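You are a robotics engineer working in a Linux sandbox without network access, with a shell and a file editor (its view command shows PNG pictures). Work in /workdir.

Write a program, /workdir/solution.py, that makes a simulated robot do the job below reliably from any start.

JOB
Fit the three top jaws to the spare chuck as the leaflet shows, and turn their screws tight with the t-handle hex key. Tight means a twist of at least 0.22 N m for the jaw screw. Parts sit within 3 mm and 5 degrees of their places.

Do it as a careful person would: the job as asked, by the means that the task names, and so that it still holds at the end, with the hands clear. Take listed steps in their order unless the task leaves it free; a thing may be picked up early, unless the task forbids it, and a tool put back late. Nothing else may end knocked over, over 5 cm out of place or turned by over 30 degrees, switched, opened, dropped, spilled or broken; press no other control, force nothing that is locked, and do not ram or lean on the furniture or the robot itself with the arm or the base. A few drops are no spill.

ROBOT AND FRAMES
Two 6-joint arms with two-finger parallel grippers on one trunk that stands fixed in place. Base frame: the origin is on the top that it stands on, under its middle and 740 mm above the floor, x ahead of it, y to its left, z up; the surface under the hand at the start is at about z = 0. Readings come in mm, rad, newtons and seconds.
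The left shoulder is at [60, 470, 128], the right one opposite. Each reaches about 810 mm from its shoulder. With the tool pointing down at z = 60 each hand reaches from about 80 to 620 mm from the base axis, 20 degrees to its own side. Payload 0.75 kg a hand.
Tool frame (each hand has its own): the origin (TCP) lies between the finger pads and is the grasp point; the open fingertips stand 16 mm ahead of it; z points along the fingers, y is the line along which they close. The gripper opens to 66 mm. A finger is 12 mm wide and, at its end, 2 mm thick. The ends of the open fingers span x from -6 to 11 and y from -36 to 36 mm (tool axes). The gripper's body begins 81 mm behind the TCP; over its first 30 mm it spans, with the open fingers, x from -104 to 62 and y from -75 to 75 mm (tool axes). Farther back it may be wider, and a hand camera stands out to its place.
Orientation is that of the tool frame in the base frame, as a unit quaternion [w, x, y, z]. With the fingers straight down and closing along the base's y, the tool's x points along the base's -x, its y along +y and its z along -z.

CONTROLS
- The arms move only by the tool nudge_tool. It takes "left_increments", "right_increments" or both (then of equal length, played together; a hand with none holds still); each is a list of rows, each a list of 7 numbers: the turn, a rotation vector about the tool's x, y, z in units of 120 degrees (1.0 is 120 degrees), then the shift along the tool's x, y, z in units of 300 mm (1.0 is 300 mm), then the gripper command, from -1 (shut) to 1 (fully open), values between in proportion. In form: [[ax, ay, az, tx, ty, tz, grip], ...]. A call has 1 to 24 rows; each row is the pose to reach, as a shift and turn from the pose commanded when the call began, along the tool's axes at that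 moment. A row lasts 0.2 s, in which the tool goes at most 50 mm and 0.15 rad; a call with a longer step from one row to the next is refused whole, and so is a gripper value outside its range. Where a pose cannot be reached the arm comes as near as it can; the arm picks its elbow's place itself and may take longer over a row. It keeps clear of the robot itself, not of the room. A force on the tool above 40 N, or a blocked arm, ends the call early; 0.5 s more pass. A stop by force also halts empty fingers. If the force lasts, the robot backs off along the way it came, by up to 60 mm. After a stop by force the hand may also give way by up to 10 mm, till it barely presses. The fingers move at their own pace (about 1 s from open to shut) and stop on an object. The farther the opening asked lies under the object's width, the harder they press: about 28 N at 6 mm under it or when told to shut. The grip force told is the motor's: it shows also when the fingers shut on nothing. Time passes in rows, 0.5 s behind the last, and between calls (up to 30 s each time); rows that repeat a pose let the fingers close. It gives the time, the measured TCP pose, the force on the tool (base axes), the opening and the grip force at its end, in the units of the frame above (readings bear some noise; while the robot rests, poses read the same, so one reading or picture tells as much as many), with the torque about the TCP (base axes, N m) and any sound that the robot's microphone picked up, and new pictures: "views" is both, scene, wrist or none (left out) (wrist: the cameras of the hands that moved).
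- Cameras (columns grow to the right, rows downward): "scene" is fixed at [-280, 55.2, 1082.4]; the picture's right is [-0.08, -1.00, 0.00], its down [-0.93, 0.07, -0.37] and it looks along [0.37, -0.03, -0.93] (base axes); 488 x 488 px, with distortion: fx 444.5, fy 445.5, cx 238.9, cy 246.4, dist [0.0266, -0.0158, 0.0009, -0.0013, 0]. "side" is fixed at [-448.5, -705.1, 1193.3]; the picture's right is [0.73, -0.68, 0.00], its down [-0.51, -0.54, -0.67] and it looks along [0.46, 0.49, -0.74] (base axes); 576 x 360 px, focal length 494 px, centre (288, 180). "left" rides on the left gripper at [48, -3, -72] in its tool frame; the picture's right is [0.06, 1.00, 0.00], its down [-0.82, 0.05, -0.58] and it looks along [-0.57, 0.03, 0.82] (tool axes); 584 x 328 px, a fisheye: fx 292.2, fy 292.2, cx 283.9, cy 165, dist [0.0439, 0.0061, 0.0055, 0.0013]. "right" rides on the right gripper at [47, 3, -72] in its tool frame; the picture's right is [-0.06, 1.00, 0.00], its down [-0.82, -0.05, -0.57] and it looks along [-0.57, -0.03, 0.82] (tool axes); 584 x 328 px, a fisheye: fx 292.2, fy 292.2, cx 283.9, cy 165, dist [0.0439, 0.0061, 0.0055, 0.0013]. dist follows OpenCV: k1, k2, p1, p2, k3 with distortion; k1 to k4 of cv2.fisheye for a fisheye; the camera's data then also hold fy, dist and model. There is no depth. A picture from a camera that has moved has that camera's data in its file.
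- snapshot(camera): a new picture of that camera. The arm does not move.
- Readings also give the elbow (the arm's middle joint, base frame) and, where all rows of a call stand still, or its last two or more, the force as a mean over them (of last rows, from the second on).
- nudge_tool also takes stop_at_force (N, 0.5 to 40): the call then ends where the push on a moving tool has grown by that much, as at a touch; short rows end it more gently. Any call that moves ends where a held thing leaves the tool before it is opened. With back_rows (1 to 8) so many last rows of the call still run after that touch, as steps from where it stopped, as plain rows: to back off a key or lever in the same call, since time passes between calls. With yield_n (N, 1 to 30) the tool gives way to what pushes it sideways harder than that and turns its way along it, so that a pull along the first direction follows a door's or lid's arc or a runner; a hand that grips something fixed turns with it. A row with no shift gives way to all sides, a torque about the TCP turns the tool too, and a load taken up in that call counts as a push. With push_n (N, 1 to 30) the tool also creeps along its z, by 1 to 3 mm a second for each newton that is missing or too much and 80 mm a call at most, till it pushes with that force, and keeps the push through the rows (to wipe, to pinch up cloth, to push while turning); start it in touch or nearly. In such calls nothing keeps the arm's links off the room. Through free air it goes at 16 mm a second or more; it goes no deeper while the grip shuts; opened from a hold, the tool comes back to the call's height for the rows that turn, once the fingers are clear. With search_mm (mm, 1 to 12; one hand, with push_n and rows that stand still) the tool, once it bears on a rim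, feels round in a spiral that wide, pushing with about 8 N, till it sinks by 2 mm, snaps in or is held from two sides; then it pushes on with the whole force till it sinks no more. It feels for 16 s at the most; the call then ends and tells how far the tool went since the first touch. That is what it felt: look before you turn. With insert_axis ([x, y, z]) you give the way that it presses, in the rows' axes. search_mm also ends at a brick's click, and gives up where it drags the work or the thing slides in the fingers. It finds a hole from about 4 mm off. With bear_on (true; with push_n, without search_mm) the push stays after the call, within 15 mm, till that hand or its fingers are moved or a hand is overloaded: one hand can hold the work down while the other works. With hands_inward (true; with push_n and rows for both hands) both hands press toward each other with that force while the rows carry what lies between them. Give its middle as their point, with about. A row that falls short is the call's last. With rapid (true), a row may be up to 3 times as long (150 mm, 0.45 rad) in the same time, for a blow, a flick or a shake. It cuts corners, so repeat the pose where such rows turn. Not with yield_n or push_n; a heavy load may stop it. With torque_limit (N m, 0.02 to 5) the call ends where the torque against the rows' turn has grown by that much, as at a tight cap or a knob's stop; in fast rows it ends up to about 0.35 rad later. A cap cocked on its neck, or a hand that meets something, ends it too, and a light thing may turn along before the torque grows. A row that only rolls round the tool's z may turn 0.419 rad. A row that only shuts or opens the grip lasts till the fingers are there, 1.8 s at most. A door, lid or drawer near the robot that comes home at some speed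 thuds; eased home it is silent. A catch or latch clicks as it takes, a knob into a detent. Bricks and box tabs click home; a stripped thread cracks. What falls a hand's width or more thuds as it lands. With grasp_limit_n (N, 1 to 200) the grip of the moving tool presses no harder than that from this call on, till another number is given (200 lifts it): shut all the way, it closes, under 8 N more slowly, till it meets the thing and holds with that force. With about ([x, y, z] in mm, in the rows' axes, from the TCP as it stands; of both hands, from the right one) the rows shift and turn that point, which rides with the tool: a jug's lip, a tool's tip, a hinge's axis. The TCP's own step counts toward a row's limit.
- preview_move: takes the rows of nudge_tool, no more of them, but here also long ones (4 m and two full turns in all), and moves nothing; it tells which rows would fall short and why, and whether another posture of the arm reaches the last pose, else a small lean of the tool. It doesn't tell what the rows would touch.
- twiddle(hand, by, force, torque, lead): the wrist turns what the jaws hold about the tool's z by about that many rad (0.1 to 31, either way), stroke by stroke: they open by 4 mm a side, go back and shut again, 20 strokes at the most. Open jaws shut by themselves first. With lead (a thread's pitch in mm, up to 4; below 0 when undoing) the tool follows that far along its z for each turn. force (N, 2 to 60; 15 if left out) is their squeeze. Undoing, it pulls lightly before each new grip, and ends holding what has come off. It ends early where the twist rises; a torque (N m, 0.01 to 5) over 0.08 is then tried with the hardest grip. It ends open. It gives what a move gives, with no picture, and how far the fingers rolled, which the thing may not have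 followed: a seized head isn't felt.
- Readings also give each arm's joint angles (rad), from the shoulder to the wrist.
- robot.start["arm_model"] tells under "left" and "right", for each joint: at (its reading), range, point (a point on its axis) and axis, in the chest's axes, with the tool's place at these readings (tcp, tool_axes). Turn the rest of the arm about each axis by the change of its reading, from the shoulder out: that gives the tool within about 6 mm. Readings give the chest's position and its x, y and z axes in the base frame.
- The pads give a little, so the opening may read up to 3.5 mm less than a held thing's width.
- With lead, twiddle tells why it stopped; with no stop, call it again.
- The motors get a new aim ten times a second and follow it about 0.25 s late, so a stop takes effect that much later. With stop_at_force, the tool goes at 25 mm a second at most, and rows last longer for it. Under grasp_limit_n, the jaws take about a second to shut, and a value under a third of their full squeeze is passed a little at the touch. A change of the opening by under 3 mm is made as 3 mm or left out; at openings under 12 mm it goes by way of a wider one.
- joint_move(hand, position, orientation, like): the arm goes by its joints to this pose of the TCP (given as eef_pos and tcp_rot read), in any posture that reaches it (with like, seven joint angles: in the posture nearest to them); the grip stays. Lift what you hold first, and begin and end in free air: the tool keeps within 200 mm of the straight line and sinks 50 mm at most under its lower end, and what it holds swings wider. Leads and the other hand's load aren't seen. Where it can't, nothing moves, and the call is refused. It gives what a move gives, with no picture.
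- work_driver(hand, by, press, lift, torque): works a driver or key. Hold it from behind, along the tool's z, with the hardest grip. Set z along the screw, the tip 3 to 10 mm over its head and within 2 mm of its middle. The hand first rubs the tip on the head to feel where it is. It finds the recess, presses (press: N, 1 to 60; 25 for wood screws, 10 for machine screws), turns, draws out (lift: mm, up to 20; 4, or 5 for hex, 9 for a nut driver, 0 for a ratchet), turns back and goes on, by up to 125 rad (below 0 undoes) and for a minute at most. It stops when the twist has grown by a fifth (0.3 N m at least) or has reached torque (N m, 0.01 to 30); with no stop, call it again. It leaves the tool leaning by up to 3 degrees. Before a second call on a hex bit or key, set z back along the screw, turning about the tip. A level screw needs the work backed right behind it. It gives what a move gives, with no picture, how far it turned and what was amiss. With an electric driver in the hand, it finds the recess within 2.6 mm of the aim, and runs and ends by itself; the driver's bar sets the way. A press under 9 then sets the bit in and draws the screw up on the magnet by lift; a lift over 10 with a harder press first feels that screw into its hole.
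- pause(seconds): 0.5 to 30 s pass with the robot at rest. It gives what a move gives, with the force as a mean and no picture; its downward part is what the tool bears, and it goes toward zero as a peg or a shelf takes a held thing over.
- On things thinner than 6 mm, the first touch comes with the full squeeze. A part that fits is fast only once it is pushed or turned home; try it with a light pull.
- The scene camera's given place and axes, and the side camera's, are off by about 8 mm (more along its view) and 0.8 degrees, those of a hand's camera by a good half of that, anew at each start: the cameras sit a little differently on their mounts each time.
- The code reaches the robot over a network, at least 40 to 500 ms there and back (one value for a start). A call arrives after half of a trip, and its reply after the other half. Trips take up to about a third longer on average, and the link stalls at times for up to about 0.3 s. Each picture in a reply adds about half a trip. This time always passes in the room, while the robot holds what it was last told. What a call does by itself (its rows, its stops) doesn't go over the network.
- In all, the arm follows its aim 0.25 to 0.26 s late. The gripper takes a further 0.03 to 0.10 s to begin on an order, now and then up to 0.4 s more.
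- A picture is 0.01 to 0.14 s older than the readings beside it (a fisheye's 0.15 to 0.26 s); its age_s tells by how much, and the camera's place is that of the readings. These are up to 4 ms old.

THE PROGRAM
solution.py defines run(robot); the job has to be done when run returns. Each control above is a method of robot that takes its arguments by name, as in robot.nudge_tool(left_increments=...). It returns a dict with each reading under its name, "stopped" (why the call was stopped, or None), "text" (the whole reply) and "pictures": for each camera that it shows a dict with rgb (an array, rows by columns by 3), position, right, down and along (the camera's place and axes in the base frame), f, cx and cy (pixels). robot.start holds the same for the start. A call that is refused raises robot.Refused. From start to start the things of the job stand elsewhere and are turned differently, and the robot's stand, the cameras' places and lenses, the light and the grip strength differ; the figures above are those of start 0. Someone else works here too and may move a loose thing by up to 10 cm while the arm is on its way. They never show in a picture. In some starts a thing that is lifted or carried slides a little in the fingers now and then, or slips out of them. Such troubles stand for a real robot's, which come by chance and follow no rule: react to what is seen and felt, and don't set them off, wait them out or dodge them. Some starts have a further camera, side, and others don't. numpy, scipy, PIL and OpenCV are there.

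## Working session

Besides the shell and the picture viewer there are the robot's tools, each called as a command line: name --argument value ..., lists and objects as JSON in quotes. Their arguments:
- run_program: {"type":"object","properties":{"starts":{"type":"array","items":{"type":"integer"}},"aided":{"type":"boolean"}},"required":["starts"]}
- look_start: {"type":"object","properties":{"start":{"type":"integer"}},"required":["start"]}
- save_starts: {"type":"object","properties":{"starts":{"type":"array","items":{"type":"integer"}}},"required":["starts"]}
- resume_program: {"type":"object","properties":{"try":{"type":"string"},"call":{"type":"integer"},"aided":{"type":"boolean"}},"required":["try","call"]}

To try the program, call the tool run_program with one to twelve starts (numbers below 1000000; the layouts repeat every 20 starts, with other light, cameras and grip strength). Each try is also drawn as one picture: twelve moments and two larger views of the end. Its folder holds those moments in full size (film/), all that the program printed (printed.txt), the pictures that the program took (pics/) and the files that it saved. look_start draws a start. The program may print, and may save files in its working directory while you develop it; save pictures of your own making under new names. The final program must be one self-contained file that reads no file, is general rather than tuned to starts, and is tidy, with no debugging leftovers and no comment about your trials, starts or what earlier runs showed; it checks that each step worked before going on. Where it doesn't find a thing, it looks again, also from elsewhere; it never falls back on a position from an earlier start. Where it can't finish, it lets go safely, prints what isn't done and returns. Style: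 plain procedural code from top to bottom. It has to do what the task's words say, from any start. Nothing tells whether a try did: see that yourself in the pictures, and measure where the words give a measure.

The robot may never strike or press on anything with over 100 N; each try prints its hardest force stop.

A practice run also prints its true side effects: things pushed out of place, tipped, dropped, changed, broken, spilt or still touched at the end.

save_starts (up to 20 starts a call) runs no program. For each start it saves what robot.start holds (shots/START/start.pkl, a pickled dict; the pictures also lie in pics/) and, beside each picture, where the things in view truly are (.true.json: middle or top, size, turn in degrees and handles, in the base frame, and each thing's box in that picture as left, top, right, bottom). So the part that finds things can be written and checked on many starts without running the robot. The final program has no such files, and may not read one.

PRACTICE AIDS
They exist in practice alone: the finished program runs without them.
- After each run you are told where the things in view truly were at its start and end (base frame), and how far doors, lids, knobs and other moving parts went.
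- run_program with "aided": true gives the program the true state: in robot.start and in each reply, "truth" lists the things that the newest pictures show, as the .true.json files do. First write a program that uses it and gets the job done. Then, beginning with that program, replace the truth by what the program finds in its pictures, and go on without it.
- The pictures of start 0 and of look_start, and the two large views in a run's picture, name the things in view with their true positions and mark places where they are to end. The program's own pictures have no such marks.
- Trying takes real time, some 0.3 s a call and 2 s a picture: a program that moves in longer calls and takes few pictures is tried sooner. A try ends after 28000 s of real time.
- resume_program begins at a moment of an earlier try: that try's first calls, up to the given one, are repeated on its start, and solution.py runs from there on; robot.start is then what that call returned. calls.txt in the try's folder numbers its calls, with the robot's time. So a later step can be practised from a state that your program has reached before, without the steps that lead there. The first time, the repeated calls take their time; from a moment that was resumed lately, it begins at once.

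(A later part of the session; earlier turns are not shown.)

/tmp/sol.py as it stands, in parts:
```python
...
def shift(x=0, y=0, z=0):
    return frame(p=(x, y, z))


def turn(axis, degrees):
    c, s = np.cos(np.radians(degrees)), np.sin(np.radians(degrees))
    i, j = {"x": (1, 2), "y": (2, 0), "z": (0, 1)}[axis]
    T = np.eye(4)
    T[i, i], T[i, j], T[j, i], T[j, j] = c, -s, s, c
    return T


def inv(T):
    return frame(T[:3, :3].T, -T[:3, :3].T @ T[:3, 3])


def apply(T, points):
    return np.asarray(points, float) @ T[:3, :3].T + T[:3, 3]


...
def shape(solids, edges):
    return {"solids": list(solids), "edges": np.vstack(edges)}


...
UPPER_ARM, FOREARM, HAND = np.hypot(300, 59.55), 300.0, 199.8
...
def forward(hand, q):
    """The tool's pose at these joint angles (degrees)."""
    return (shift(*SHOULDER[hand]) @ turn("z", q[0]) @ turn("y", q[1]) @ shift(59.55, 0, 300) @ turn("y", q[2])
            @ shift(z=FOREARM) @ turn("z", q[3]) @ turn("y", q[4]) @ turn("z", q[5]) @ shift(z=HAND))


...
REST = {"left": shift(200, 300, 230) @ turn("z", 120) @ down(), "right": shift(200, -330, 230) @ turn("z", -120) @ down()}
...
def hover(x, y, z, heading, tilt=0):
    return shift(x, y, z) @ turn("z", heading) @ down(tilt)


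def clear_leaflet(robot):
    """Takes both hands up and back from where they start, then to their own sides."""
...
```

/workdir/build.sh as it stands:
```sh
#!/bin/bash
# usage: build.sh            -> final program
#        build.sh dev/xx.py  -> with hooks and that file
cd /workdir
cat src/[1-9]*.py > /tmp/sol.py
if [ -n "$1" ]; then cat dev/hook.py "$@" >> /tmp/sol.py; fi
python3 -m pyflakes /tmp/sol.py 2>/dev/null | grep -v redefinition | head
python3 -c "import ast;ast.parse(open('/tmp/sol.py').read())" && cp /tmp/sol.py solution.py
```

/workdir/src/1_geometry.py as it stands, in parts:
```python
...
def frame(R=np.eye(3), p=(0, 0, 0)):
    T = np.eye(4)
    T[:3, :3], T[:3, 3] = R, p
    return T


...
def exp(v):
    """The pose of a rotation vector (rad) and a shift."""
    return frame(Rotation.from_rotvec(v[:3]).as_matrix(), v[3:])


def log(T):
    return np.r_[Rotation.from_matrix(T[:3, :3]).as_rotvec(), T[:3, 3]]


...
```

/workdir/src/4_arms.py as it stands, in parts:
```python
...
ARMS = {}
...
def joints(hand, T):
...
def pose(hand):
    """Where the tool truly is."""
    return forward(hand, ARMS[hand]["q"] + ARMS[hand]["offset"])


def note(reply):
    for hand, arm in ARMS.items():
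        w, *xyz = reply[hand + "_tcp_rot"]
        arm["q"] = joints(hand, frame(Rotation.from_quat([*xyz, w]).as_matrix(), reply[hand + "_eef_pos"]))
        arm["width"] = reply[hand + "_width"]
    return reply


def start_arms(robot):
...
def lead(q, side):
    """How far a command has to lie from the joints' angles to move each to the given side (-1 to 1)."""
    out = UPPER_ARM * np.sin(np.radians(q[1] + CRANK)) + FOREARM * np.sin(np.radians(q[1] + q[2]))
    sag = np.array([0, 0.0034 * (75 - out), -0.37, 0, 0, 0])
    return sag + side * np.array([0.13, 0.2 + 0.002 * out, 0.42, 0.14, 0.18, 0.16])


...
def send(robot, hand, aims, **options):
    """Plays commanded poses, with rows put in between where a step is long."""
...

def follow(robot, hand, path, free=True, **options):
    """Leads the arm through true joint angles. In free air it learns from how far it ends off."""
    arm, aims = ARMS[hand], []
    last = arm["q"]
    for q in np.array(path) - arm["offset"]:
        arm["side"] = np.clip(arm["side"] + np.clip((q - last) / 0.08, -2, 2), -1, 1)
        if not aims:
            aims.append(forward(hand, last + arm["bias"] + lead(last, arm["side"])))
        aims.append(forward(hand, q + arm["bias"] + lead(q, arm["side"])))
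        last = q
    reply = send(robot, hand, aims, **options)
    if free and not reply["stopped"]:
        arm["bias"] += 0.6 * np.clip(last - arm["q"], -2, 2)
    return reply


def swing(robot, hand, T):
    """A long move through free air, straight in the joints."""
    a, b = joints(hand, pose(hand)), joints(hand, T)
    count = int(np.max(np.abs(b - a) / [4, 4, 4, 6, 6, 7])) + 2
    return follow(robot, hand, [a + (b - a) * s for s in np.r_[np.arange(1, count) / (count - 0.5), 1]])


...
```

View /workdir/v/a.png

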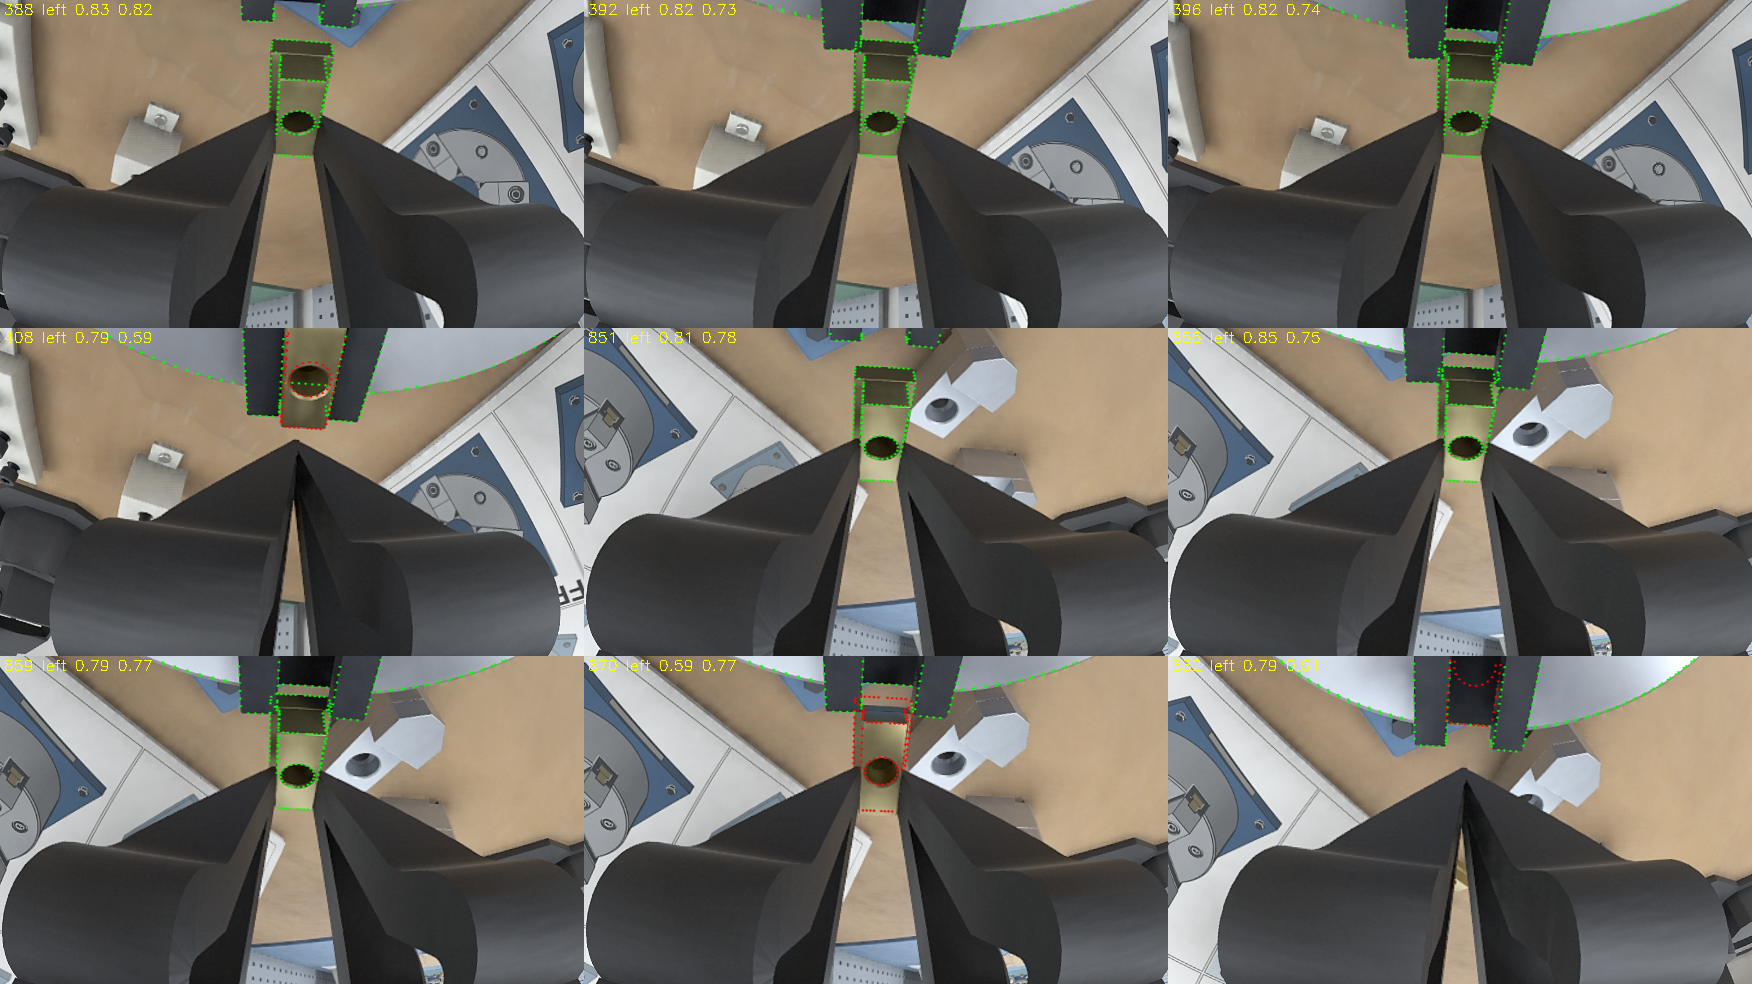

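```bash
cd /workdir; cat > dev/fr.py <<'E'
import pickle,sys,numpy as np
exec(''.join(open(f'src/{f}').read() for f in ('1_geometry.py','2_models.py','3_vision.py','4_arms.py')))
def P(r,h):
    w,*x=r[h+'_tcp_rot']; return frame(Rotation.from_quat([*x,w]).as_matrix(),r[h+'_eef_pos'])
def series(run,h='left'):
    L=pickle.load(open(f'runs/{run}/log.pkl','rb')); st=pickle.load(open(f"shots/{int(run.split('start')[1])}/start.pkl",'rb'))
    aim=P(st,h); q=joints(h,aim); out=[]
    for i,(n,name,k,r) in enumerate(L):
        if 'time' not in r: continue
        q1=joints(h,P(r,h)); rows=k.get(h+'_increments')
        if rows:
            if 'push_n' in k and not r['stopped']: break
            c0=joints(h,aim); w=np.array(rows[-1]); aim=aim@exp(np.r_[w[:3]*np.radians(120),w[3:6]*300])
            if r['stopped']: aim=P(r,h)
            else:
                nxt=L[i+1] if i+1<len(L) else None
                q2=joints(h,P(nxt[3],h)) if nxt and nxt[1]=='pause' else q1*np.nan
                out.append(dict(n=n,c0=c0,c=joints(h,aim),q0=q,q=q1,q2=q2,rows=len(rows)))
        q=q1
    return out
if __name__=='__main__':
    np.set_printoptions(precision=2,suppress=True,linewidth=200)
    for run,a,b in (('012_start0',140,157),('012_start8',384,396),('012_start8',208,222)):
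        for d in series(run):
            if a<=d['n']<=b: print(d['n'],d['rows'],'err before',(d['c']-d['q0'])[:5],'moved',(d['q']-d['q0'])[:5],'err',(d['c']-d['q'])[:5],'later',(d['q2']-d['q'])[:5])
        print()
E
python3 dev/fr.py
```

```text
140 8 err before [ -0.19   0.94  13.54   0.55 -14.06] moved [  0.02   0.18  13.21   0.39 -13.65] err [-0.2   0.76  0.34  0.16 -0.41] later [nan nan nan nan nan]
141 2 err before [-0.29  0.86  0.48 -0.25 -0.51] moved [-0.2   0.35  0.17 -0.02 -0.1 ] err [-0.09  0.51  0.31 -0.23 -0.41] later [nan nan nan nan nan]
142 2 err before [ 0.02 -2.11  0.35 -0.35 -0.44] moved [-0.01 -0.03  0.07 -0.5   0.02] err [ 0.03 -2.08  0.28  0.15 -0.46] later [-0.    0.   -0.14 -0.    0.14]
145 4 err before [-0.13  0.87  2.74  0.92 -3.2 ] moved [-0.05  0.32  2.03  0.67 -2.54] err [-0.08  0.55  0.72  0.24 -0.66] later [nan nan nan nan nan]
146 2 err before [-0.08  0.59  0.98  0.09 -0.8 ] moved [-0.03  0.06  0.63  0.09 -0.61] err [-0.05  0.52  0.35  0.01 -0.19] later [-0.03  0.1  -0.11 -0.    0.18]
149 2 err before [-0.16 -2.15  0.43  0.41  0.71] moved [-0.02 -0.26  0.25  0.05  0.42] err [-0.14 -1.9   0.18  0.36  0.29] later [-0.01 -0.2   0.31 -0.    0.05]
152 2 err before [-0.29  1.03 -1.43  0.81  0.8 ] moved [-0.23  0.41 -0.95  0.8   0.79] err [-0.06  0.62 -0.49  0.02  0.01] later [nan nan nan nan nan]
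153 2 err before [ 0.04  0.66 -0.03 -0.42 -0.45] moved [-0.01  0.35 -0.29 -0.43  0.22] err [ 0.05  0.3   0.26  0.   -0.67] later [nan nan nan nan nan]
154 2 err before [ 0.17 -2.39  0.91  0.37 -0.91] moved [ 0.17 -0.44  0.76  0.41 -0.8 ] err [ 0.01 -1.95  0.15 -0.04 -0.1 ] later [nan nan nan nan nan]
155 2 err before [-0.23  0.2  -0.93 -0.47  0.5 ] moved [-0.07 -0.08 -0.53 -0.33  0.51] err [-0.15  0.28 -0.39 -0.14 -0.01] later [nan nan nan nan nan]
156 2 err before [-0.17  0.85  0.43  0.04 -0.31] moved [-0.03  0.22 -0.09 -0.09  0.11] err [-0.14  0.63  0.52  0.13 -0.42] later [nan nan nan nan nan]
157 2 err before [-0.14  0.57  0.76  0.37 -0.68] moved [-0.01 -0.13  0.78  0.02 -0.64] err [-0.13  0.7  -0.01  0.36 -0.04] later [nan nan nan nan nan]

384 8 err before [ -0.22   1.48  12.44   0.56 -13.25] moved [ -0.07   0.92  11.67   0.16 -12.31] err [-0.15  0.56  0.77  0.4  -0.94] later [nan nan nan nan nan]
385 2 err before [-0.07 -2.06  1.33  0.44 -1.5 ] moved [ 0.01  0.01  0.93  0.1  -1.12] err [-0.07 -2.07  0.39  0.34 -0.38] later [nan nan nan nan nan]
386 2 err before [-0.01 -2.19  0.34  0.28  0.09] moved [-0.04  0.03 -0.07  0.1   0.64] err [ 0.03 -2.22  0.41  0.17 -0.55] later [ 0.02 -0.14  0.11  0.   -0.13]
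389 3 err before [-0.37 -2.6   4.45  0.79 -5.56] moved [-0.06 -0.42  3.79  0.31 -4.9 ] err [-0.31 -2.17  0.66  0.48 -0.66] later [nan nan nan nan nan]
390 2 err before [-0.43 -2.21  0.79  0.61 -0.48] moved [-0.24 -0.19  0.41  0.42 -0.18] err [-0.19 -2.03  0.39  0.18 -0.3 ] later [ 0.04 -0.1   0.17 -0.12 -0.18]
393 2 err before [-0.22 -2.3   0.86 -0.3   0.04] moved [-0.04 -0.2   0.33 -0.61  0.1 ] err [-0.19 -2.1   0.53  0.31 -0.06] later [nan nan nan nan nan]
394 2 err before [-0.14 -2.12  0.58  0.78  0.02] moved [ 0.02 -0.07  0.09  0.37  0.06] err [-0.16 -2.06  0.49  0.41 -0.04] later [-0.05 -0.06  0.1   0.21 -0.02]

208 2 err before [-0.26  0.45 -0.91 -0.46 -0.14] moved [-0.29  0.64 -0.77  0.63  0.15] err [ 0.03 -0.19 -0.15 -1.09 -0.3 ] later [nan nan nan nan nan]
209 2 err before [ 0.27 -2.65  0.99 -1.61 -0.4 ] moved [ 0.08  0.02  0.26 -0.58 -0.05] err [ 0.19 -2.67  0.73 -1.03 -0.35] later [ 0.   -0.04  0.05 -0.   -0.01]
212 4 err before [ 0.56  0.42  2.65 -0.65 -2.84] moved [ 0.35  0.67  1.71  0.29 -2.18] err [ 0.22 -0.26  0.94 -0.94 -0.66] later [nan nan nan nan nan]
213 2 err before [ 0.11 -0.41  1.12 -1.21 -0.87] moved [ 0.04  0.12  0.56 -0.32 -0.58] err [ 0.07 -0.53  0.56 -0.89 -0.3 ] later [-0.   -0.02  0.09  0.1  -0.09]
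216 2 err before [ 0.54 -1.35 -0.54 -1.35  0.49] moved [ 0.23  0.05 -0.23 -0.16  0.35] err [ 0.3  -1.4  -0.31 -1.19  0.14] later [nan nan nan nan nan]
217 2 err before [ 0.37 -2.81 -0.39 -1.27  0.24] moved [ 0.05 -0.31 -0.01 -0.01  0.14] err [ 0.32 -2.5  -0.38 -1.26  0.1 ] later [ 0.01 -0.04 -0.07 -0.02  0.  ]
220 2 err before [ 0.35 -0.1   0.23 -1.34 -0.23] moved [ 0.19  0.04 -0.07 -0.27 -0.01] err [ 0.17 -0.14  0.3  -1.07 -0.23] later [nan nan nan nan nan]
221 2 err before [-0.12 -0.06  0.76 -0.75 -0.42] moved [-0.01  0.08  0.19  0.14 -0.18] err [-0.11 -0.14  0.57 -0.89 -0.24] later [nan nan nan nan nan]
222 2 err before [-0.23 -0.11  0.38 -0.9  -0.  ] moved [-0.05  0.05 -0.    0.02  0.04] err [-0.18 -0.16  0.38 -0.92 -0.05] later [nan nan nan nan nan]
```

```bash
cd /workdir; cat > dev/fr2.py <<'E'
exec(open('dev/fr.py').read().split("if __name__")[0])
np.set_printoptions(precision=3,suppress=True,linewidth=200)
def pts(q):
    A=turn('z',q[0])@turn('y',q[1])@shift(59.55,0,300); T=forward('left',q)
    return np.array([A[2,3],apply(T,(0,0,-HAND))[2],T[2,2]*100,T[2,0]*100])
def grav(q): return np.array([(pts(q+d)-pts(q-d))/np.radians(.02) for d in np.eye(6)*.01])  # joint x feature (mm)
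D=[d for run in ('012_start8','012_start0','010_start8','010_start0','009_start8','009_start0') for d in series(run)]
print(len(D))
for which in ('q','q2'):
  print(which)
  for j in range(6):
    X=[];Y=[]
    for d in D:
        dq=d['q'][j]-d['q0'][j]
        if abs(dq)<1.0 or np.isnan(d[which][j]) or d['rows']>14 or abs(dq)/d['rows']>1.6: continue
        g=grav(d['q'])[j]/100; s=np.sign(dq); tau=abs(g@[0.5,1,.35,0])
        X.append([1,*g,s,s*tau,dq/d['rows']]); Y.append(d['c'][j]-d[which][j])
    X=np.array(X);Y=np.array(Y)
    if len(Y)<15: continue
    w=np.ones(len(Y))
    for _ in range(10):
        b=np.linalg.solve(X.T@(w[:,None]*X)+1e-2*np.eye(X.shape[1]),X.T@(w*Y)); r=Y-X@b; w=1/(1+(r/.2)**2)
    print(j,len(Y),'const,elbow,wrist,toolz,toolx,s,s*tau,v',b,'mad',np.median(abs(r)).round(3),'p90',np.percentile(abs(r),90).round(2))
E
python3 dev/fr2.py
```

```text
402
q
0 65 const,elbow,wrist,toolz,toolx,s,s*tau,v [ 0.209  0.     0.     0.     0.     0.251  0.    -0.141] mad 0.131 p90 0.39
1 90 const,elbow,wrist,toolz,toolx,s,s*tau,v [-1.65   0.877 -0.549 -0.711 -0.174  0.955 -0.026 -0.169] mad 0.208 p90 0.75
2 200 const,elbow,wrist,toolz,toolx,s,s*tau,v [-0.028  0.     0.053 -0.592  0.011 -0.167  0.22   0.065] mad 0.134 p90 0.33
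3 67 const,elbow,wrist,toolz,toolx,s,s*tau,v [-0.832  0.     0.     1.195  0.284 -0.101  0.062  0.362] mad 0.211 p90 1.11
4 237 const,elbow,wrist,toolz,toolx,s,s*tau,v [ 0.061  0.     0.     0.127 -0.009  0.146  0.784  0.133] mad 0.126 p90 0.36
5 85 const,elbow,wrist,toolz,toolx,s,s*tau,v [ 0.341  0.     0.     0.     1.069  0.23   0.    -0.033] mad 0.209 p90 0.62
q2
0 23 const,elbow,wrist,toolz,toolx,s,s*tau,v [ 0.246  0.     0.     0.     0.     0.135  0.    -0.016] mad 0.099 p90 0.35
1 37 const,elbow,wrist,toolz,toolx,s,s*tau,v [-0.196  0.862  0.065 -0.74  -0.085 -0.271  0.428 -0.173] mad 0.147 p90 0.75
2 88 const,elbow,wrist,toolz,toolx,s,s*tau,v [-0.391  0.    -0.08   0.171 -0.02   0.127  0.116 -0.084] mad 0.139 p90 0.33
3 34 const,elbow,wrist,toolz,toolx,s,s*tau,v [-1.162  0.     0.     0.069  0.003  0.414 -0.666 -0.305] mad 0.122 p90 1.37
4 89 const,elbow,wrist,toolz,toolx,s,s*tau,v [ 0.03   0.     0.    -0.31  -0.006  0.322  0.57  -0.117] mad 0.111 p90 0.33
5 23 const,elbow,wrist,toolz,toolx,s,s*tau,v [ 0.684  0.     0.     0.     1.503  0.316  0.    -0.385] mad 0.228 p90 0.76
```

```bash
cd /workdir; python3 - <<'E'
s=open('src/4_arms.py').read()
s=s.replace('''def follow(robot''','''def renew_aim(robot, hand):
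    """Rows count from the commanded pose, which is known only roughly after a stop or a push. This sets it anew."""
    arm = ARMS[hand]
    aim = forward(hand, arm["q"] + lead(arm["q"], 0))
    x, y, z, w = Rotation.from_matrix(aim[:3, :3]).as_quat()
    try:
        note(robot.joint_move(hand=hand, position=aim[:3, 3].tolist(), orientation=[float(v) for v in (w, x, y, z)]))
    except robot.Refused:
        return
    arm.update(aim=aim, sure=True, bias=np.zeros(6), side=np.zeros(6))


def follow(robot''')
open('src/4_arms.py','w').write(s)
E
cat > dev/r5.py <<'E'
def main(robot):
    start_arms(robot); clear_leaflet(robot)
    rng = np.random.default_rng(1); out = []
    for hand, sd in (("left", 1), ("right", -1)):
        arm = ARMS[hand]; renew_aim(robot, hand)
        poses = [(70, 0, 170, 0, 25), (205, 90, 170, -120, 20), (205, -90, 170, 120, 22), (190, -45, 190, 120, 10), (120, 0, 190, 0, 5), (160, 0, 200, 90, 0),
                 (60, 200, 130, 180, 25), (60, 260, 130, 20, 25), (180, 330, 130, 150, 20), (210, 220, 150, -150, 10), (200, 420, 130, 180, 0), (130, 150, 170, 90, 0)]
        if hand == "right": poses = [poses[k] for k in (1, 4, 5, 6, 9, 11)]
        for x, y, z, hd, tilt in poses:
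            swing(robot, hand, hover(140, sd * (y + 150) / 2, 200, sd * hd, tilt))
            T = hover(x, y * sd, z, hd * sd, tilt); swing(robot, hand, T)
            c = joints(hand, arm["aim"])
            for k in range(3):
                s = rng.choice([-1, 1], 6)
                for sg in (s, -s):
                    c0 = joints(hand, arm["aim"]); c1 = c + sg * [0.9, 2.0, 1.3, 1.3, 1.3, 1.3]; q0 = arm["q"]
                    send(robot, hand, [forward(hand, c0 + (c1 - c0) * t) for t in np.arange(1, 9) / 8]); q1 = arm["q"]
                    note(robot.pause(seconds=1.0))
                    out.append((hand, c1, q0, q1, arm["q"], sg))
        swing(robot, hand, shift(z=30) @ pose(hand)); swing(robot, hand, REST[hand])
    pickle.dump(out, open("id.pkl", "wb"))
E
./build.sh dev/r5.py
```

```text
(no output)
```

run_program --starts '[8,0]'

```text
start 8: the program ran to its end; ended at 580 s after 269 calls; force stops 0; side effects: none; picture: runs/013_start8/film.png
truly, at the start (base frame, mm): t-nut middle [15.0, 172.0, 9.0], turned 12.0 degrees; top jaw middle [185.0, 137.0, 20.0], turned 33.0 degrees; t-nut middle [4.0, 232.0, 9.0], turned -18.0 degrees; top jaw middle [177.0, 238.0, 20.0], turned -30.0 degrees; t-nut middle [55.0, 306.0, 9.0], turned -3.0 degrees; top jaw middle [248.0, 365.0, 20.0], turned -26.0 degrees; jaw screw middle [50.0, -195.0, 21.0], turned -90.0 degrees; jaw screw middle [50.0, -240.0, 21.0], turned -90.0 degrees; jaw screw middle [50.0, -285.0, 21.0], turned -90.0 degrees; t-handle hex key middle [180.0, -250.0, 57.0], turned -90.0 degrees
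truly, at the end (base frame, mm): t-nut middle [15.0, 172.0, 9.0], turned 12.0 degrees; top jaw middle [185.0, 137.0, 20.0], turned 33.0 degrees; t-nut middle [4.0, 232.0, 9.0], turned -18.0 degrees; top jaw middle [177.0, 238.0, 20.0], turned -30.0 degrees; t-nut middle [55.0, 306.0, 9.0], turned -3.0 degrees; top jaw middle [248.0, 365.0, 20.0], turned -26.0 degrees; jaw screw middle [50.0, -195.0, 21.0], turned -90.0 degrees; jaw screw middle [50.0, -240.0, 21.0], turned -90.0 degrees; jaw screw middle [50.0, -285.0, 21.0], turned -90.0 degrees; t-handle hex key middle [180.0, -250.0, 57.0], turned -90.0 degrees; leaflet middle [411.0, 35.0, 133.0], turned -82.0 degrees
calls 269 time 580 cpu 1

start 0: the program ran to its end; ended at 574 s after 269 calls; force stops 0; side effects: none; picture: runs/013_start0/film.png
truly, at the start (base frame, mm): t-nut middle [34.0, 176.0, 9.0], turned -36.0 degrees; top jaw middle [206.0, 184.0, 20.0], turned -16.0 degrees; t-nut middle [174.0, 255.0, 9.0], turned -34.0 degrees; top jaw middle [112.0, 175.0, 20.0], turned 20.0 degrees; t-nut middle [177.0, 342.0, 9.0], turned -16.0 degrees; top jaw middle [243.0, 339.0, 20.0], turned -35.0 degrees; jaw screw middle [50.0, -195.0, 21.0], turned -90.0 degrees; jaw screw middle [50.0, -240.0, 21.0], turned -90.0 degrees; jaw screw middle [50.0, -285.0, 21.0], turned -90.0 degrees; t-handle hex key middle [180.0, -250.0, 57.0], turned -90.0 degrees; leaflet middle [463.0, -22.0, 133.0], turned -101.0 degrees
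truly, at the end (base frame, mm): t-nut middle [34.0, 176.0, 9.0], turned -36.0 degrees; top jaw middle [206.0, 184.0, 20.0], turned -16.0 degrees; t-nut middle [174.0, 255.0, 9.0], turned -34.0 degrees; top jaw middle [112.0, 175.0, 20.0], turned 20.0 degrees; t-nut middle [177.0, 342.0, 9.0], turned -16.0 degrees; top jaw middle [243.0, 339.0, 20.0], turned -35.0 degrees; jaw screw middle [50.0, -195.0, 21.0], turned -90.0 degrees; jaw screw middle [50.0, -240.0, 21.0], turned -90.0 degrees; jaw screw middle [50.0, -285.0, 21.0], turned -90.0 degrees; t-handle hex key middle [180.0, -250.0, 57.0], turned -90.0 degrees; leaflet middle [463.0, -22.0, 133.0], turned -101.0 degrees
calls 269 time 574 cpu 1
```

```bash
cd /workdir; cat > dev/fr3.py <<'E'
exec(open('dev/fr2.py').read().split("D=[")[0])
np.set_printoptions(precision=2,suppress=True,linewidth=200)
D={s:pickle.load(open(f'runs/013_start{s}/id.pkl','rb')) for s in (8,0)}
for s in D:
  for k in range(0,len(D[s]),6):
    B=D[s][k:k+6]; e=np.array([b[1]-b[4] for b in B]); sg=np.array([b[5] for b in B]); mv=np.array([np.abs(b[4]-b[2])>.3 for b in B])
    up=[np.mean(e[(sg[:,j]>0),j]) for j in range(6)]; dn=[np.mean(e[(sg[:,j]<0),j]) for j in range(6)]
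    sd=[np.sqrt(np.mean([np.var(e[(sg[:,j]==t),j]) for t in (1,-1)])) for j in range(6)]
    late=np.mean([(b[4]-b[3])*b[5] for b in B],0)
    if s==8 or k%18==0: print(s,B[0][0][0],np.round(B[0][4]).astype(int),'mid',(np.array(up)+dn)/2,'half',(np.array(up)-dn)/2,'sd',np.array(sd),'late',late)
for j in range(6):
  for s in D:
   for hand in ('left','right'):
    X=[];Y=[]
    for h,c,q0,q1,q,sg in D[s]:
        if abs(q[j]-q0[j])<.4 or h!=hand: continue
        g=grav(q)[j]/100; tau=abs(g@[0.5,1,.35,0])
        X.append([1,*g,sg[j],sg[j]*tau]); Y.append(c[j]-q[j])
    X=np.array(X);Y=np.array(Y); b=np.linalg.solve(X.T@X+1e-1*np.eye(X.shape[1]),X.T@Y); r=Y-X@b
    print(j,s,hand[0],len(Y),'const,elbow,wrist,toolz,toolx,s,s*tau',b,'rms',r.std().round(2))
E
python3 dev/fr3.py
```

```text
8 l [-79  27  70 -24  89 101] mid [ 0.02 -1.38 -0.34 -0.19 -0.01  0.01] half [0.13 1.18 0.27 0.16 0.19 0.16] sd [0.07 0.08 0.16 0.11 0.16 0.11] late [0.01 0.12 0.15 0.03 0.1  0.12]
8 l [ -76   19   78   15   98 -134] mid [-0.01 -1.28 -0.3   0.17  0.14 -0.05] half [0.13 1.07 0.29 0.18 0.27 0.09] sd [0.05 0.14 0.16 0.07 0.15 0.06] late [0.02 0.1  0.07 0.03 0.08 0.03]
8 l [-77  31  59   6  69 -18] mid [ 0.05 -1.59 -0.34 -0.04 -0.19  0.11] half [0.13 1.25 0.28 0.16 0.17 0.14] sd [0.07 0.24 0.36 0.15 0.22 0.21] late [ 0.03  0.04 -0.01 -0.03  0.06 -0.04]
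8 l [-76  29  56   2  85 -16] mid [ 0.05 -1.46 -0.33 -0.08 -0.07  0.14] half [0.1  1.08 0.28 0.08 0.07 0.18] sd [0.05 0.23 0.26 0.13 0.22 0.06] late [ 0.01  0.12  0.21 -0.01  0.06  0.  ]
8 l [-82  24  64  -4  94  98] mid [ 0.01 -1.43 -0.18  0.05 -0.01 -0.02] half [0.12 0.95 0.23 0.19 0.31 0.14] sd [0.06 0.16 0.24 0.02 0.12 0.13] late [0.04 0.04 0.13 0.01 0.01 0.  ]
8 l [-77  27  60   1  96  13] mid [ 0.02 -1.43 -0.28  0.03  0.    0.05] half [0.09 1.08 0.13 0.05 0.1  0.1 ] sd [0.06 0.13 0.14 0.1  0.22 0.08] late [0.04 0.15 0.11 0.08 0.15 0.04]
8 l [-108  -10  123   23   74 -115] mid [ 0.05 -0.84 -0.23  0.12 -0.01  0.05] half [0.08 0.73 0.32 0.09 0.15 0.15] sd [0.05 0.1  0.09 0.09 0.07 0.13] late [0.03 0.05 0.06 0.04 0.1  0.05]
8 l [-67 -26 138 -25  73 101] mid [ 0.14 -0.45 -0.34 -0.17  0.21  0.09] half [0.13 0.55 0.36 0.13 0.17 0.06] sd [0.07 0.15 0.12 0.04 0.12 0.09] late [0.08 0.12 0.1  0.02 0.01 0.04]
8 l [-61 -45 149  10  61 -33] mid [ 0.15 -0.19 -0.36  0.03 -0.01  0.17] half [0.19 0.61 0.35 0.   0.24 0.23] sd [0.24 0.15 0.11 0.24 0.2  0.45] late [ 0.01  0.02  0.04 -0.02  0.06  0.  ]
8 l [ -66  -11  118   12   75 -100] mid [ 0.08 -0.76 -0.41  0.03  0.07  0.02] half [0.15 0.83 0.4  0.17 0.26 0.16] sd [0.09 0.1  0.07 0.12 0.08 0.14] late [0.04 0.03 0.07 0.05 0.05 0.07]
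8 l [-21 -38 144  -1  78 -21] mid [ 0.17 -0.22 -0.43 -0.07  0.05  0.19] half [0.17 0.61 0.33 0.08 0.23 0.16] sd [0.09 0.13 0.05 0.06 0.07 0.15] late [ 0.04  0.09  0.11  0.04  0.04 -0.01]
8 l [-79  -3 108   1  77  11] mid [ 0.04 -0.92 -0.33  0.02 -0.    0.05] half [0.1  0.8  0.29 0.2  0.24 0.02] sd [0.07 0.11 0.13 0.06 0.13 0.11] late [0.03 0.06 0.07 0.03 0.03 0.01]
8 r [ 77  21  76 -15  97 135] mid [-0.01 -1.21 -0.37 -0.02  0.03  0.  ] half [0.15 0.99 0.27 0.17 0.06 0.21] sd [0.06 0.12 0.13 0.07 0.14 0.12] late [ 0.02  0.07  0.06  0.08  0.01 -0.02]
8 r [  80   24   62    6   95 -100] mid [-0.06 -1.36 -0.23  0.23 -0.12 -0.03] half [0.13 0.99 0.18 0.06 0.07 0.25] sd [0.05 0.13 0.21 0.12 0.14 0.12] late [0.03 0.02 0.21 0.04 0.12 0.  ]
8 r [ 77  25  58  -1  94 -13] mid [-0.01 -1.46 -0.24  0.08 -0.12 -0.01] half [0.18 1.   0.11 0.09 0.19 0.24] sd [0.06 0.2  0.16 0.1  0.2  0.14] late [ 0.02  0.04  0.17  0.03  0.02 -0.01]
8 r [108  -8 125 -23  74 117] mid [ 0.12 -0.74 -0.19 -0.19 -0.03  0.14] half [0.09 0.72 0.25 0.09 0.16 0.02] sd [0.09 0.12 0.09 0.14 0.13 0.13] late [ 0.04  0.06  0.05  0.01  0.03 -0.01]
8 r [ 66 -10 117  -9  75  98] mid [ 0.05 -0.78 -0.22 -0.06 -0.04 -0.03] half [0.1  0.77 0.25 0.05 0.18 0.05] sd [0.08 0.08 0.09 0.05 0.1  0.12] late [ 0.09  0.05  0.11 -0.01  0.09  0.01]
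8 r [ 78  -3 108  -1  79 -11] mid [ 0.06 -0.94 -0.33  0.01 -0.09  0.03] half [0.09 0.87 0.32 0.09 0.21 0.21] sd [0.06 0.09 0.03 0.13 0.06 0.14] late [0.01 0.05 0.07 0.01 0.02 0.01]
0 l [-79  27  71 -24  89 101] mid [-0.06 -1.44 -0.3  -0.13 -0.07 -0.12] half [0.13 1.11 0.48 0.23 0.29 0.28] sd [0.11 0.2  0.2  0.14 0.09 0.15] late [ 0.02  0.1   0.02  0.03 -0.04 -0.  ]
0 l [-76  29  56   2  84 -16] mid [ 0.   -1.42 -0.42 -0.   -0.02  0.11] half [0.12 1.14 0.47 0.13 0.21 0.18] sd [0.06 0.27 0.33 0.06 0.22 0.07] late [ 0.04  0.07  0.09 -0.    0.09  0.02]
0 l [-108  -10  123   23   74 -115] mid [-0.03 -0.72 -0.41  0.18 -0.02  0.04] half [0.1  0.74 0.37 0.06 0.14 0.07] sd [0.03 0.13 0.1  0.09 0.09 0.23] late [0.   0.07 0.05 0.03 0.07 0.07]
0 l [-66 -12 118  12  75 -99] mid [ 0.05 -0.77 -0.33  0.06  0.02  0.07] half [0.08 0.74 0.27 0.18 0.24 0.07] sd [0.16 0.16 0.07 0.16 0.16 0.26] late [0.05 0.03 0.1  0.03 0.06 0.07]
0 r [ 76  22  76 -15  97 134] mid [ 0.01 -1.34 -0.32 -0.13  0.03 -0.06] half [0.12 0.94 0.33 0.23 0.07 0.11] sd [0.09 0.14 0.18 0.08 0.1  0.14] late [0.02 0.04 0.04 0.03 0.07 0.04]
0 r [108  -7 125 -23  74 117] mid [ 0.05 -0.76 -0.3  -0.21  0.06 -0.07] half [0.09 0.64 0.28 0.15 0.16 0.19] sd [0.09 0.05 0.06 0.1  0.02 0.11] late [0.04 0.05 0.1  0.01 0.07 0.07]
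0 8 l 54 const,elbow,wrist,toolz,toolx,s,s*tau [0.07 0.   0.   0.   0.   0.14 0.  ] rms 0.12
0 8 r 31 const,elbow,wrist,toolz,toolx,s,s*tau [0.02 0.   0.   0.   0.   0.14 0.  ] rms 0.09
0 0 l 53 const,elbow,wrist,toolz,toolx,s,s*tau [-0.    0.    0.    0.    0.    0.13  0.  ] rms 0.11
0 0 r 31 const,elbow,wrist,toolz,toolx,s,s*tau [-0.01  0.    0.    0.    0.    0.14  0.  ] rms 0.08
1 8 l 51 const,elbow,wrist,toolz,toolx,s,s*tau [-0.13  0.12  0.23  0.28  0.01  0.5   0.12] rms 0.13
1 8 r 26 const,elbow,wrist,toolz,toolx,s,s*tau [-0.15  0.09  0.22  0.06 -0.08  0.49  0.11] rms 0.1
1 0 l 52 const,elbow,wrist,toolz,toolx,s,s*tau [-0.1   0.15  0.21  0.05 -0.03  0.52  0.11] rms 0.15
1 0 r 26 const,elbow,wrist,toolz,toolx,s,s*tau [-0.05  0.01  0.26 -0.03  0.03  0.48  0.1 ] rms 0.12
2 8 l 55 const,elbow,wrist,toolz,toolx,s,s*tau [ 0.04  0.    0.13  0.04 -0.03  0.49 -0.06] rms 0.21
2 8 r 30 const,elbow,wrist,toolz,toolx,s,s*tau [ 0.11  0.    0.11 -0.26 -0.02  0.35 -0.03] rms 0.15
2 0 l 56 const,elbow,wrist,toolz,toolx,s,s*tau [-0.12  0.    0.09 -0.19 -0.07  0.1   0.1 ] rms 0.2
2 0 r 30 const,elbow,wrist,toolz,toolx,s,s*tau [ 0.05  0.    0.11 -0.38 -0.07  0.29  0.01] rms 0.18
3 8 l 60 const,elbow,wrist,toolz,toolx,s,s*tau [-0.01  0.    0.    0.59  0.08  0.13  0.13] rms 0.14
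3 8 r 32 const,elbow,wrist,toolz,toolx,s,s*tau [ 0.05  0.    0.    0.28 -0.09  0.09  0.08] rms 0.13
3 0 l 60 const,elbow,wrist,toolz,toolx,s,s*tau [-0.01  0.    0.    0.19 -0.12  0.09  0.64] rms 0.13
3 0 r 32 const,elbow,wrist,toolz,toolx,s,s*tau [ 0.02  0.    0.    0.53 -0.04  0.17  0.1 ] rms 0.08
4 8 l 63 const,elbow,wrist,toolz,toolx,s,s*tau [ 0.01  0.    0.    0.35  0.02  0.22 -0.2 ] rms 0.18
4 8 r 32 const,elbow,wrist,toolz,toolx,s,s*tau [-0.09  0.    0.    0.24 -0.02  0.15 -0.  ] rms 0.15
4 0 l 61 const,elbow,wrist,toolz,toolx,s,s*tau [ 0.01  0.    0.    0.19 -0.02  0.22 -0.54] rms 0.16
4 0 r 30 const,elbow,wrist,toolz,toolx,s,s*tau [-0.05  0.    0.    0.41  0.04  0.18 -0.15] rms 0.11
5 8 l 61 const,elbow,wrist,toolz,toolx,s,s*tau [ 0.08  0.    0.    0.   -0.1   0.15  0.  ] rms 0.21
5 8 r 28 const,elbow,wrist,toolz,toolx,s,s*tau [ 0.03  0.    0.    0.   -0.24  0.18  0.  ] rms 0.17
5 0 l 63 const,elbow,wrist,toolz,toolx,s,s*tau [-0.01  0.    0.    0.    0.26  0.14  0.  ] rms 0.2
5 0 r 28 const,elbow,wrist,toolz,toolx,s,s*tau [-0.03  0.    0.    0.    0.02  0.14  0.  ] rms 0.13
```

```bash
cd /workdir; cat > dev/fr4.py <<'E'
exec(open('dev/fr2.py').read().split("D=[")[0])
np.set_printoptions(precision=2,suppress=True,linewidth=200)
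for s in (8,0):
  L=pickle.load(open(f'runs/013_start{s}/log.pkl','rb')); D=pickle.load(open(f'runs/013_start{s}/id.pkl','rb'))
  R=[r for n,name,k,r in L if name=='pause']
  for hand in ('left','right'):
    A=np.array([joints(hand,P(r,hand)) for r,d in zip(R,D) if d[0]==hand]); B=np.degrees([np.array(r[hand+'_joint angles'])[[0,1,3,4,5,6]] for r,d in zip(R,D) if d[0]==hand])
    sg=np.sign([np.corrcoef(A[:,j],B[:,j])[0,1] for j in range(6)]); E=A-B*sg
    print(s,hand,sg,'mean',E.mean(0),'sd',E.std(0))
    F=np.array([log(inv(forward(hand,b*sg+E.mean(0)))@forward(hand,a)) for a,b in zip(A,B)]); print('   pose diff sd',np.degrees(F[:,:3]).std(0),F[:,3:].std(0))
    C=np.array([d[1] for d in D if d[0]==hand]); S=np.array([d[5] for d in D if d[0]==hand])
    for nm,Q in (('pose',A),('joint',B*sg+E.mean(0))):
        e=(C-Q).reshape(-1,6,6); S6=S.reshape(-1,6,6)
        print('   ',nm,'repeat sd',np.array([np.sqrt(np.mean([np.var(e[k,S6[k,:,j]==t,j],ddof=1) for k in range(len(e)) for t in (1,-1)])) for j in range(6)]))
E
python3 dev/fr4.py; cat runs/012_start8/pics/388_left.json
```

```text
8 left [-1.  1.  1. -1.  1. -1.] mean [-0.01 -0.   -0.01  0.01 -0.   -0.06] sd [0.04 0.06 0.08 0.06 0.08 0.06]
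   pose diff sd [0.06 0.07 0.06] [0.27 0.24 0.31]
    pose repeat sd [0.11 0.18 0.22 0.14 0.19 0.21]
    joint repeat sd [0.11 0.19 0.22 0.13 0.19 0.2 ]
8 right [1. 1. 1. 1. 1. 1.] mean [ 0.01 -0.    0.   -0.01 -0.    0.06] sd [0.04 0.06 0.07 0.05 0.08 0.05]
   pose diff sd [0.08 0.06 0.06] [0.27 0.22 0.25]
    pose repeat sd [0.08 0.16 0.16 0.13 0.17 0.16]
    joint repeat sd [0.09 0.16 0.15 0.12 0.14 0.15]
0 left [-1.  1.  1. -1.  1. -1.] mean [-0.   -0.02  0.01  0.01 -0.01 -0.04] sd [0.06 0.06 0.07 0.07 0.06 0.08]
   pose diff sd [0.06 0.07 0.06] [0.29 0.26 0.32]
    pose repeat sd [0.13 0.19 0.2  0.13 0.15 0.21]
    joint repeat sd [0.13 0.2  0.18 0.13 0.14 0.2 ]
0 right [1. 1. 1. 1. 1. 1.] mean [-0.   -0.   -0.   -0.01  0.01  0.06] sd [0.05 0.06 0.06 0.06 0.09 0.06]
   pose diff sd [0.08 0.06 0.07] [0.25 0.25 0.24]
    pose repeat sd [0.1  0.13 0.2  0.09 0.11 0.12]
    joint repeat sd [0.11 0.14 0.19 0.1  0.13 0.12]
{"position": [191.3, 291.1, 230.4], "right": [0.2349, -0.9721, 0.002], "down": [-0.846, -0.2034, 0.4928], "along": [-0.4786, -0.1174, -0.8702], "f": 292.2, "cx": 283.9, "cy": 165.0, "fy": 292.2, "dist": [0.0439, 0.0061, 0.0055, 0.0013], "model": "fisheye", "age_s": 0.204}
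```

```bash
cd /workdir; cat > dev/fr5.py <<'E'
exec(open('dev/fr2.py').read().split("D=[")[0])
np.set_printoptions(precision=2,suppress=True,linewidth=200)
for s in (8,0):
  D=pickle.load(open(f'runs/013_start{s}/id.pkl','rb'))
  out=[];RJ=[]
  for k in range(0,len(D),6):
    B=D[k:k+6]; e=np.array([b[1]-b[4] for b in B]); sg=np.array([b[5] for b in B]); r=e.copy()
    for j in range(6):
        for t in (1,-1): r[sg[:,j]==t,j]-=e[sg[:,j]==t,j].mean()
    r*=np.sqrt(1.5); RJ+=list(r)
    h,q=B[0][0],B[0][4]; T=forward(h,q)
    d=np.array([turn('z',-q[0])[:3,:3]@(forward(h,q+x)[:3,3]-T[:3,3]) for x in r]); out.append(np.sqrt((d**2).mean(0)))
    if k<24 and s==8: print(np.c_[e,sg])
  print(np.array(out).T); print(np.corrcoef(np.array(RJ).T))
E
python3 dev/fr5.py
```

```text
[[-0.21 -0.2  -0.08  0.12 -0.22 -0.34 -1.    1.    1.    1.   -1.   -1.  ]
 [ 0.2  -2.65 -0.62 -0.25 -0.04  0.11  1.   -1.   -1.   -1.    1.    1.  ]
 [ 0.11 -0.24 -0.41 -0.27  0.14 -0.    1.    1.   -1.   -1.    1.   -1.  ]
 [-0.12 -2.41 -0.26 -0.15 -0.05  0.21 -1.   -1.    1.    1.   -1.    1.  ]
 [ 0.02 -0.14 -0.81 -0.51  0.43  0.17 -1.    1.   -1.   -1.    1.    1.  ]
 [ 0.14 -2.62  0.12 -0.06 -0.32 -0.1   1.   -1.    1.    1.   -1.   -1.  ]]
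[[-0.18 -2.11 -0.22  0.38  0.64  0.12 -1.   -1.    1.    1.    1.    1.  ]
 [ 0.17 -0.3  -0.54 -0.13 -0.24 -0.2   1.    1.   -1.   -1.   -1.   -1.  ]
 [ 0.1  -2.45 -0.43  0.28  0.05 -0.13  1.   -1.   -1.    1.   -1.   -1.  ]
 [-0.17 -0.22  0.17  0.01  0.25 -0.06 -1.    1.    1.   -1.    1.    1.  ]
 [-0.06 -2.49  0.02  0.08 -0.19 -0.11 -1.   -1.    1.   -1.   -1.   -1.  ]
 [ 0.08 -0.08 -0.79  0.38  0.35  0.05  1.    1.   -1.    1.    1.    1.  ]]
[[ 0.29 -2.4  -0.   -0.4  -0.32  0.5   1.   -1.    1.   -1.   -1.    1.  ]
 [-0.16 -0.16 -0.86  0.29  0.24 -0.36 -1.    1.   -1.    1.    1.   -1.  ]
 [-0.04 -3.15 -0.05  0.01 -0.68  0.05 -1.   -1.   -1.   -1.   -1.    1.  ]
 [ 0.12 -0.39 -0.45  0.11 -0.08  0.08  1.    1.    1.    1.    1.   -1.  ]
 [ 0.12 -0.48 -0.97 -0.03 -0.08  0.22  1.    1.   -1.    1.   -1.    1.  ]
 [-0.03 -2.96  0.27 -0.23 -0.21  0.2  -1.   -1.    1.   -1.    1.   -1.  ]]
[[ 0.16 -2.24  0.19 -0.05 -0.46  0.24  1.   -1.    1.   -1.   -1.    1.  ]
 [-0.04 -0.35 -0.65 -0.04  0.14  0.01 -1.    1.   -1.    1.    1.   -1.  ]
 [ 0.02 -0.57 -0.36 -0.36 -0.21  0.31 -1.    1.   -1.   -1.   -1.    1.  ]
 [ 0.14 -2.95  0.15  0.18 -0.13 -0.01  1.   -1.    1.    1.    1.   -1.  ]
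 [-0.15 -0.23 -0.82 -0.12  0.02  0.39 -1.    1.   -1.    1.    1.    1.  ]
 [ 0.15 -2.44 -0.51 -0.07  0.26 -0.13  1.   -1.    1.   -1.   -1.   -1.  ]]
[[0.58 0.86 0.93 0.7  0.75 0.47 0.53 0.81 0.67 0.36 0.28 0.86 0.78 0.34 1.07 0.4  0.49 0.31]
 [0.54 0.48 0.88 0.74 0.6  0.52 0.47 0.23 0.41 0.39 0.23 0.51 0.45 0.2  0.29 0.46 0.38 0.37]
 [0.63 0.65 3.33 2.55 2.05 0.84 0.71 0.53 0.97 0.59 0.37 0.79 0.4  1.77 1.65 0.63 0.48 0.71]]
[[ 1.   -0.04  0.05 -0.61 -0.16  0.5 ]
 [-0.04  1.   -0.39 -0.03  0.44  0.06]
 [ 0.05 -0.39  1.    0.08 -0.58  0.01]
 [-0.61 -0.03  0.08  1.    0.04 -0.45]
 [-0.16  0.44 -0.58  0.04  1.   -0.05]
 [ 0.5   0.06  0.01 -0.45 -0.05  1.  ]]
[[0.74 1.01 1.21 1.13 0.84 0.66 0.77 0.62 0.63 0.66 0.37 0.76 0.83 0.6  1.15 0.36 1.17 0.57]
 [0.86 0.49 0.68 0.54 0.3  0.41 0.44 0.27 0.38 0.77 0.36 0.87 0.56 0.63 0.55 0.47 0.87 0.36]
 [1.4  1.55 2.33 1.78 1.4  1.28 1.06 0.29 0.87 0.54 0.22 0.44 1.15 1.56 1.11 0.38 0.98 0.86]]
[[ 1.    0.14 -0.05 -0.48 -0.24  0.6 ]
 [ 0.14  1.   -0.42  0.03  0.27 -0.12]
 [-0.05 -0.42  1.    0.01 -0.23  0.13]
 [-0.48  0.03  0.01  1.    0.26 -0.41]
 [-0.24  0.27 -0.23  0.26  1.   -0.3 ]
 [ 0.6  -0.12  0.13 -0.41 -0.3   1.  ]]
```

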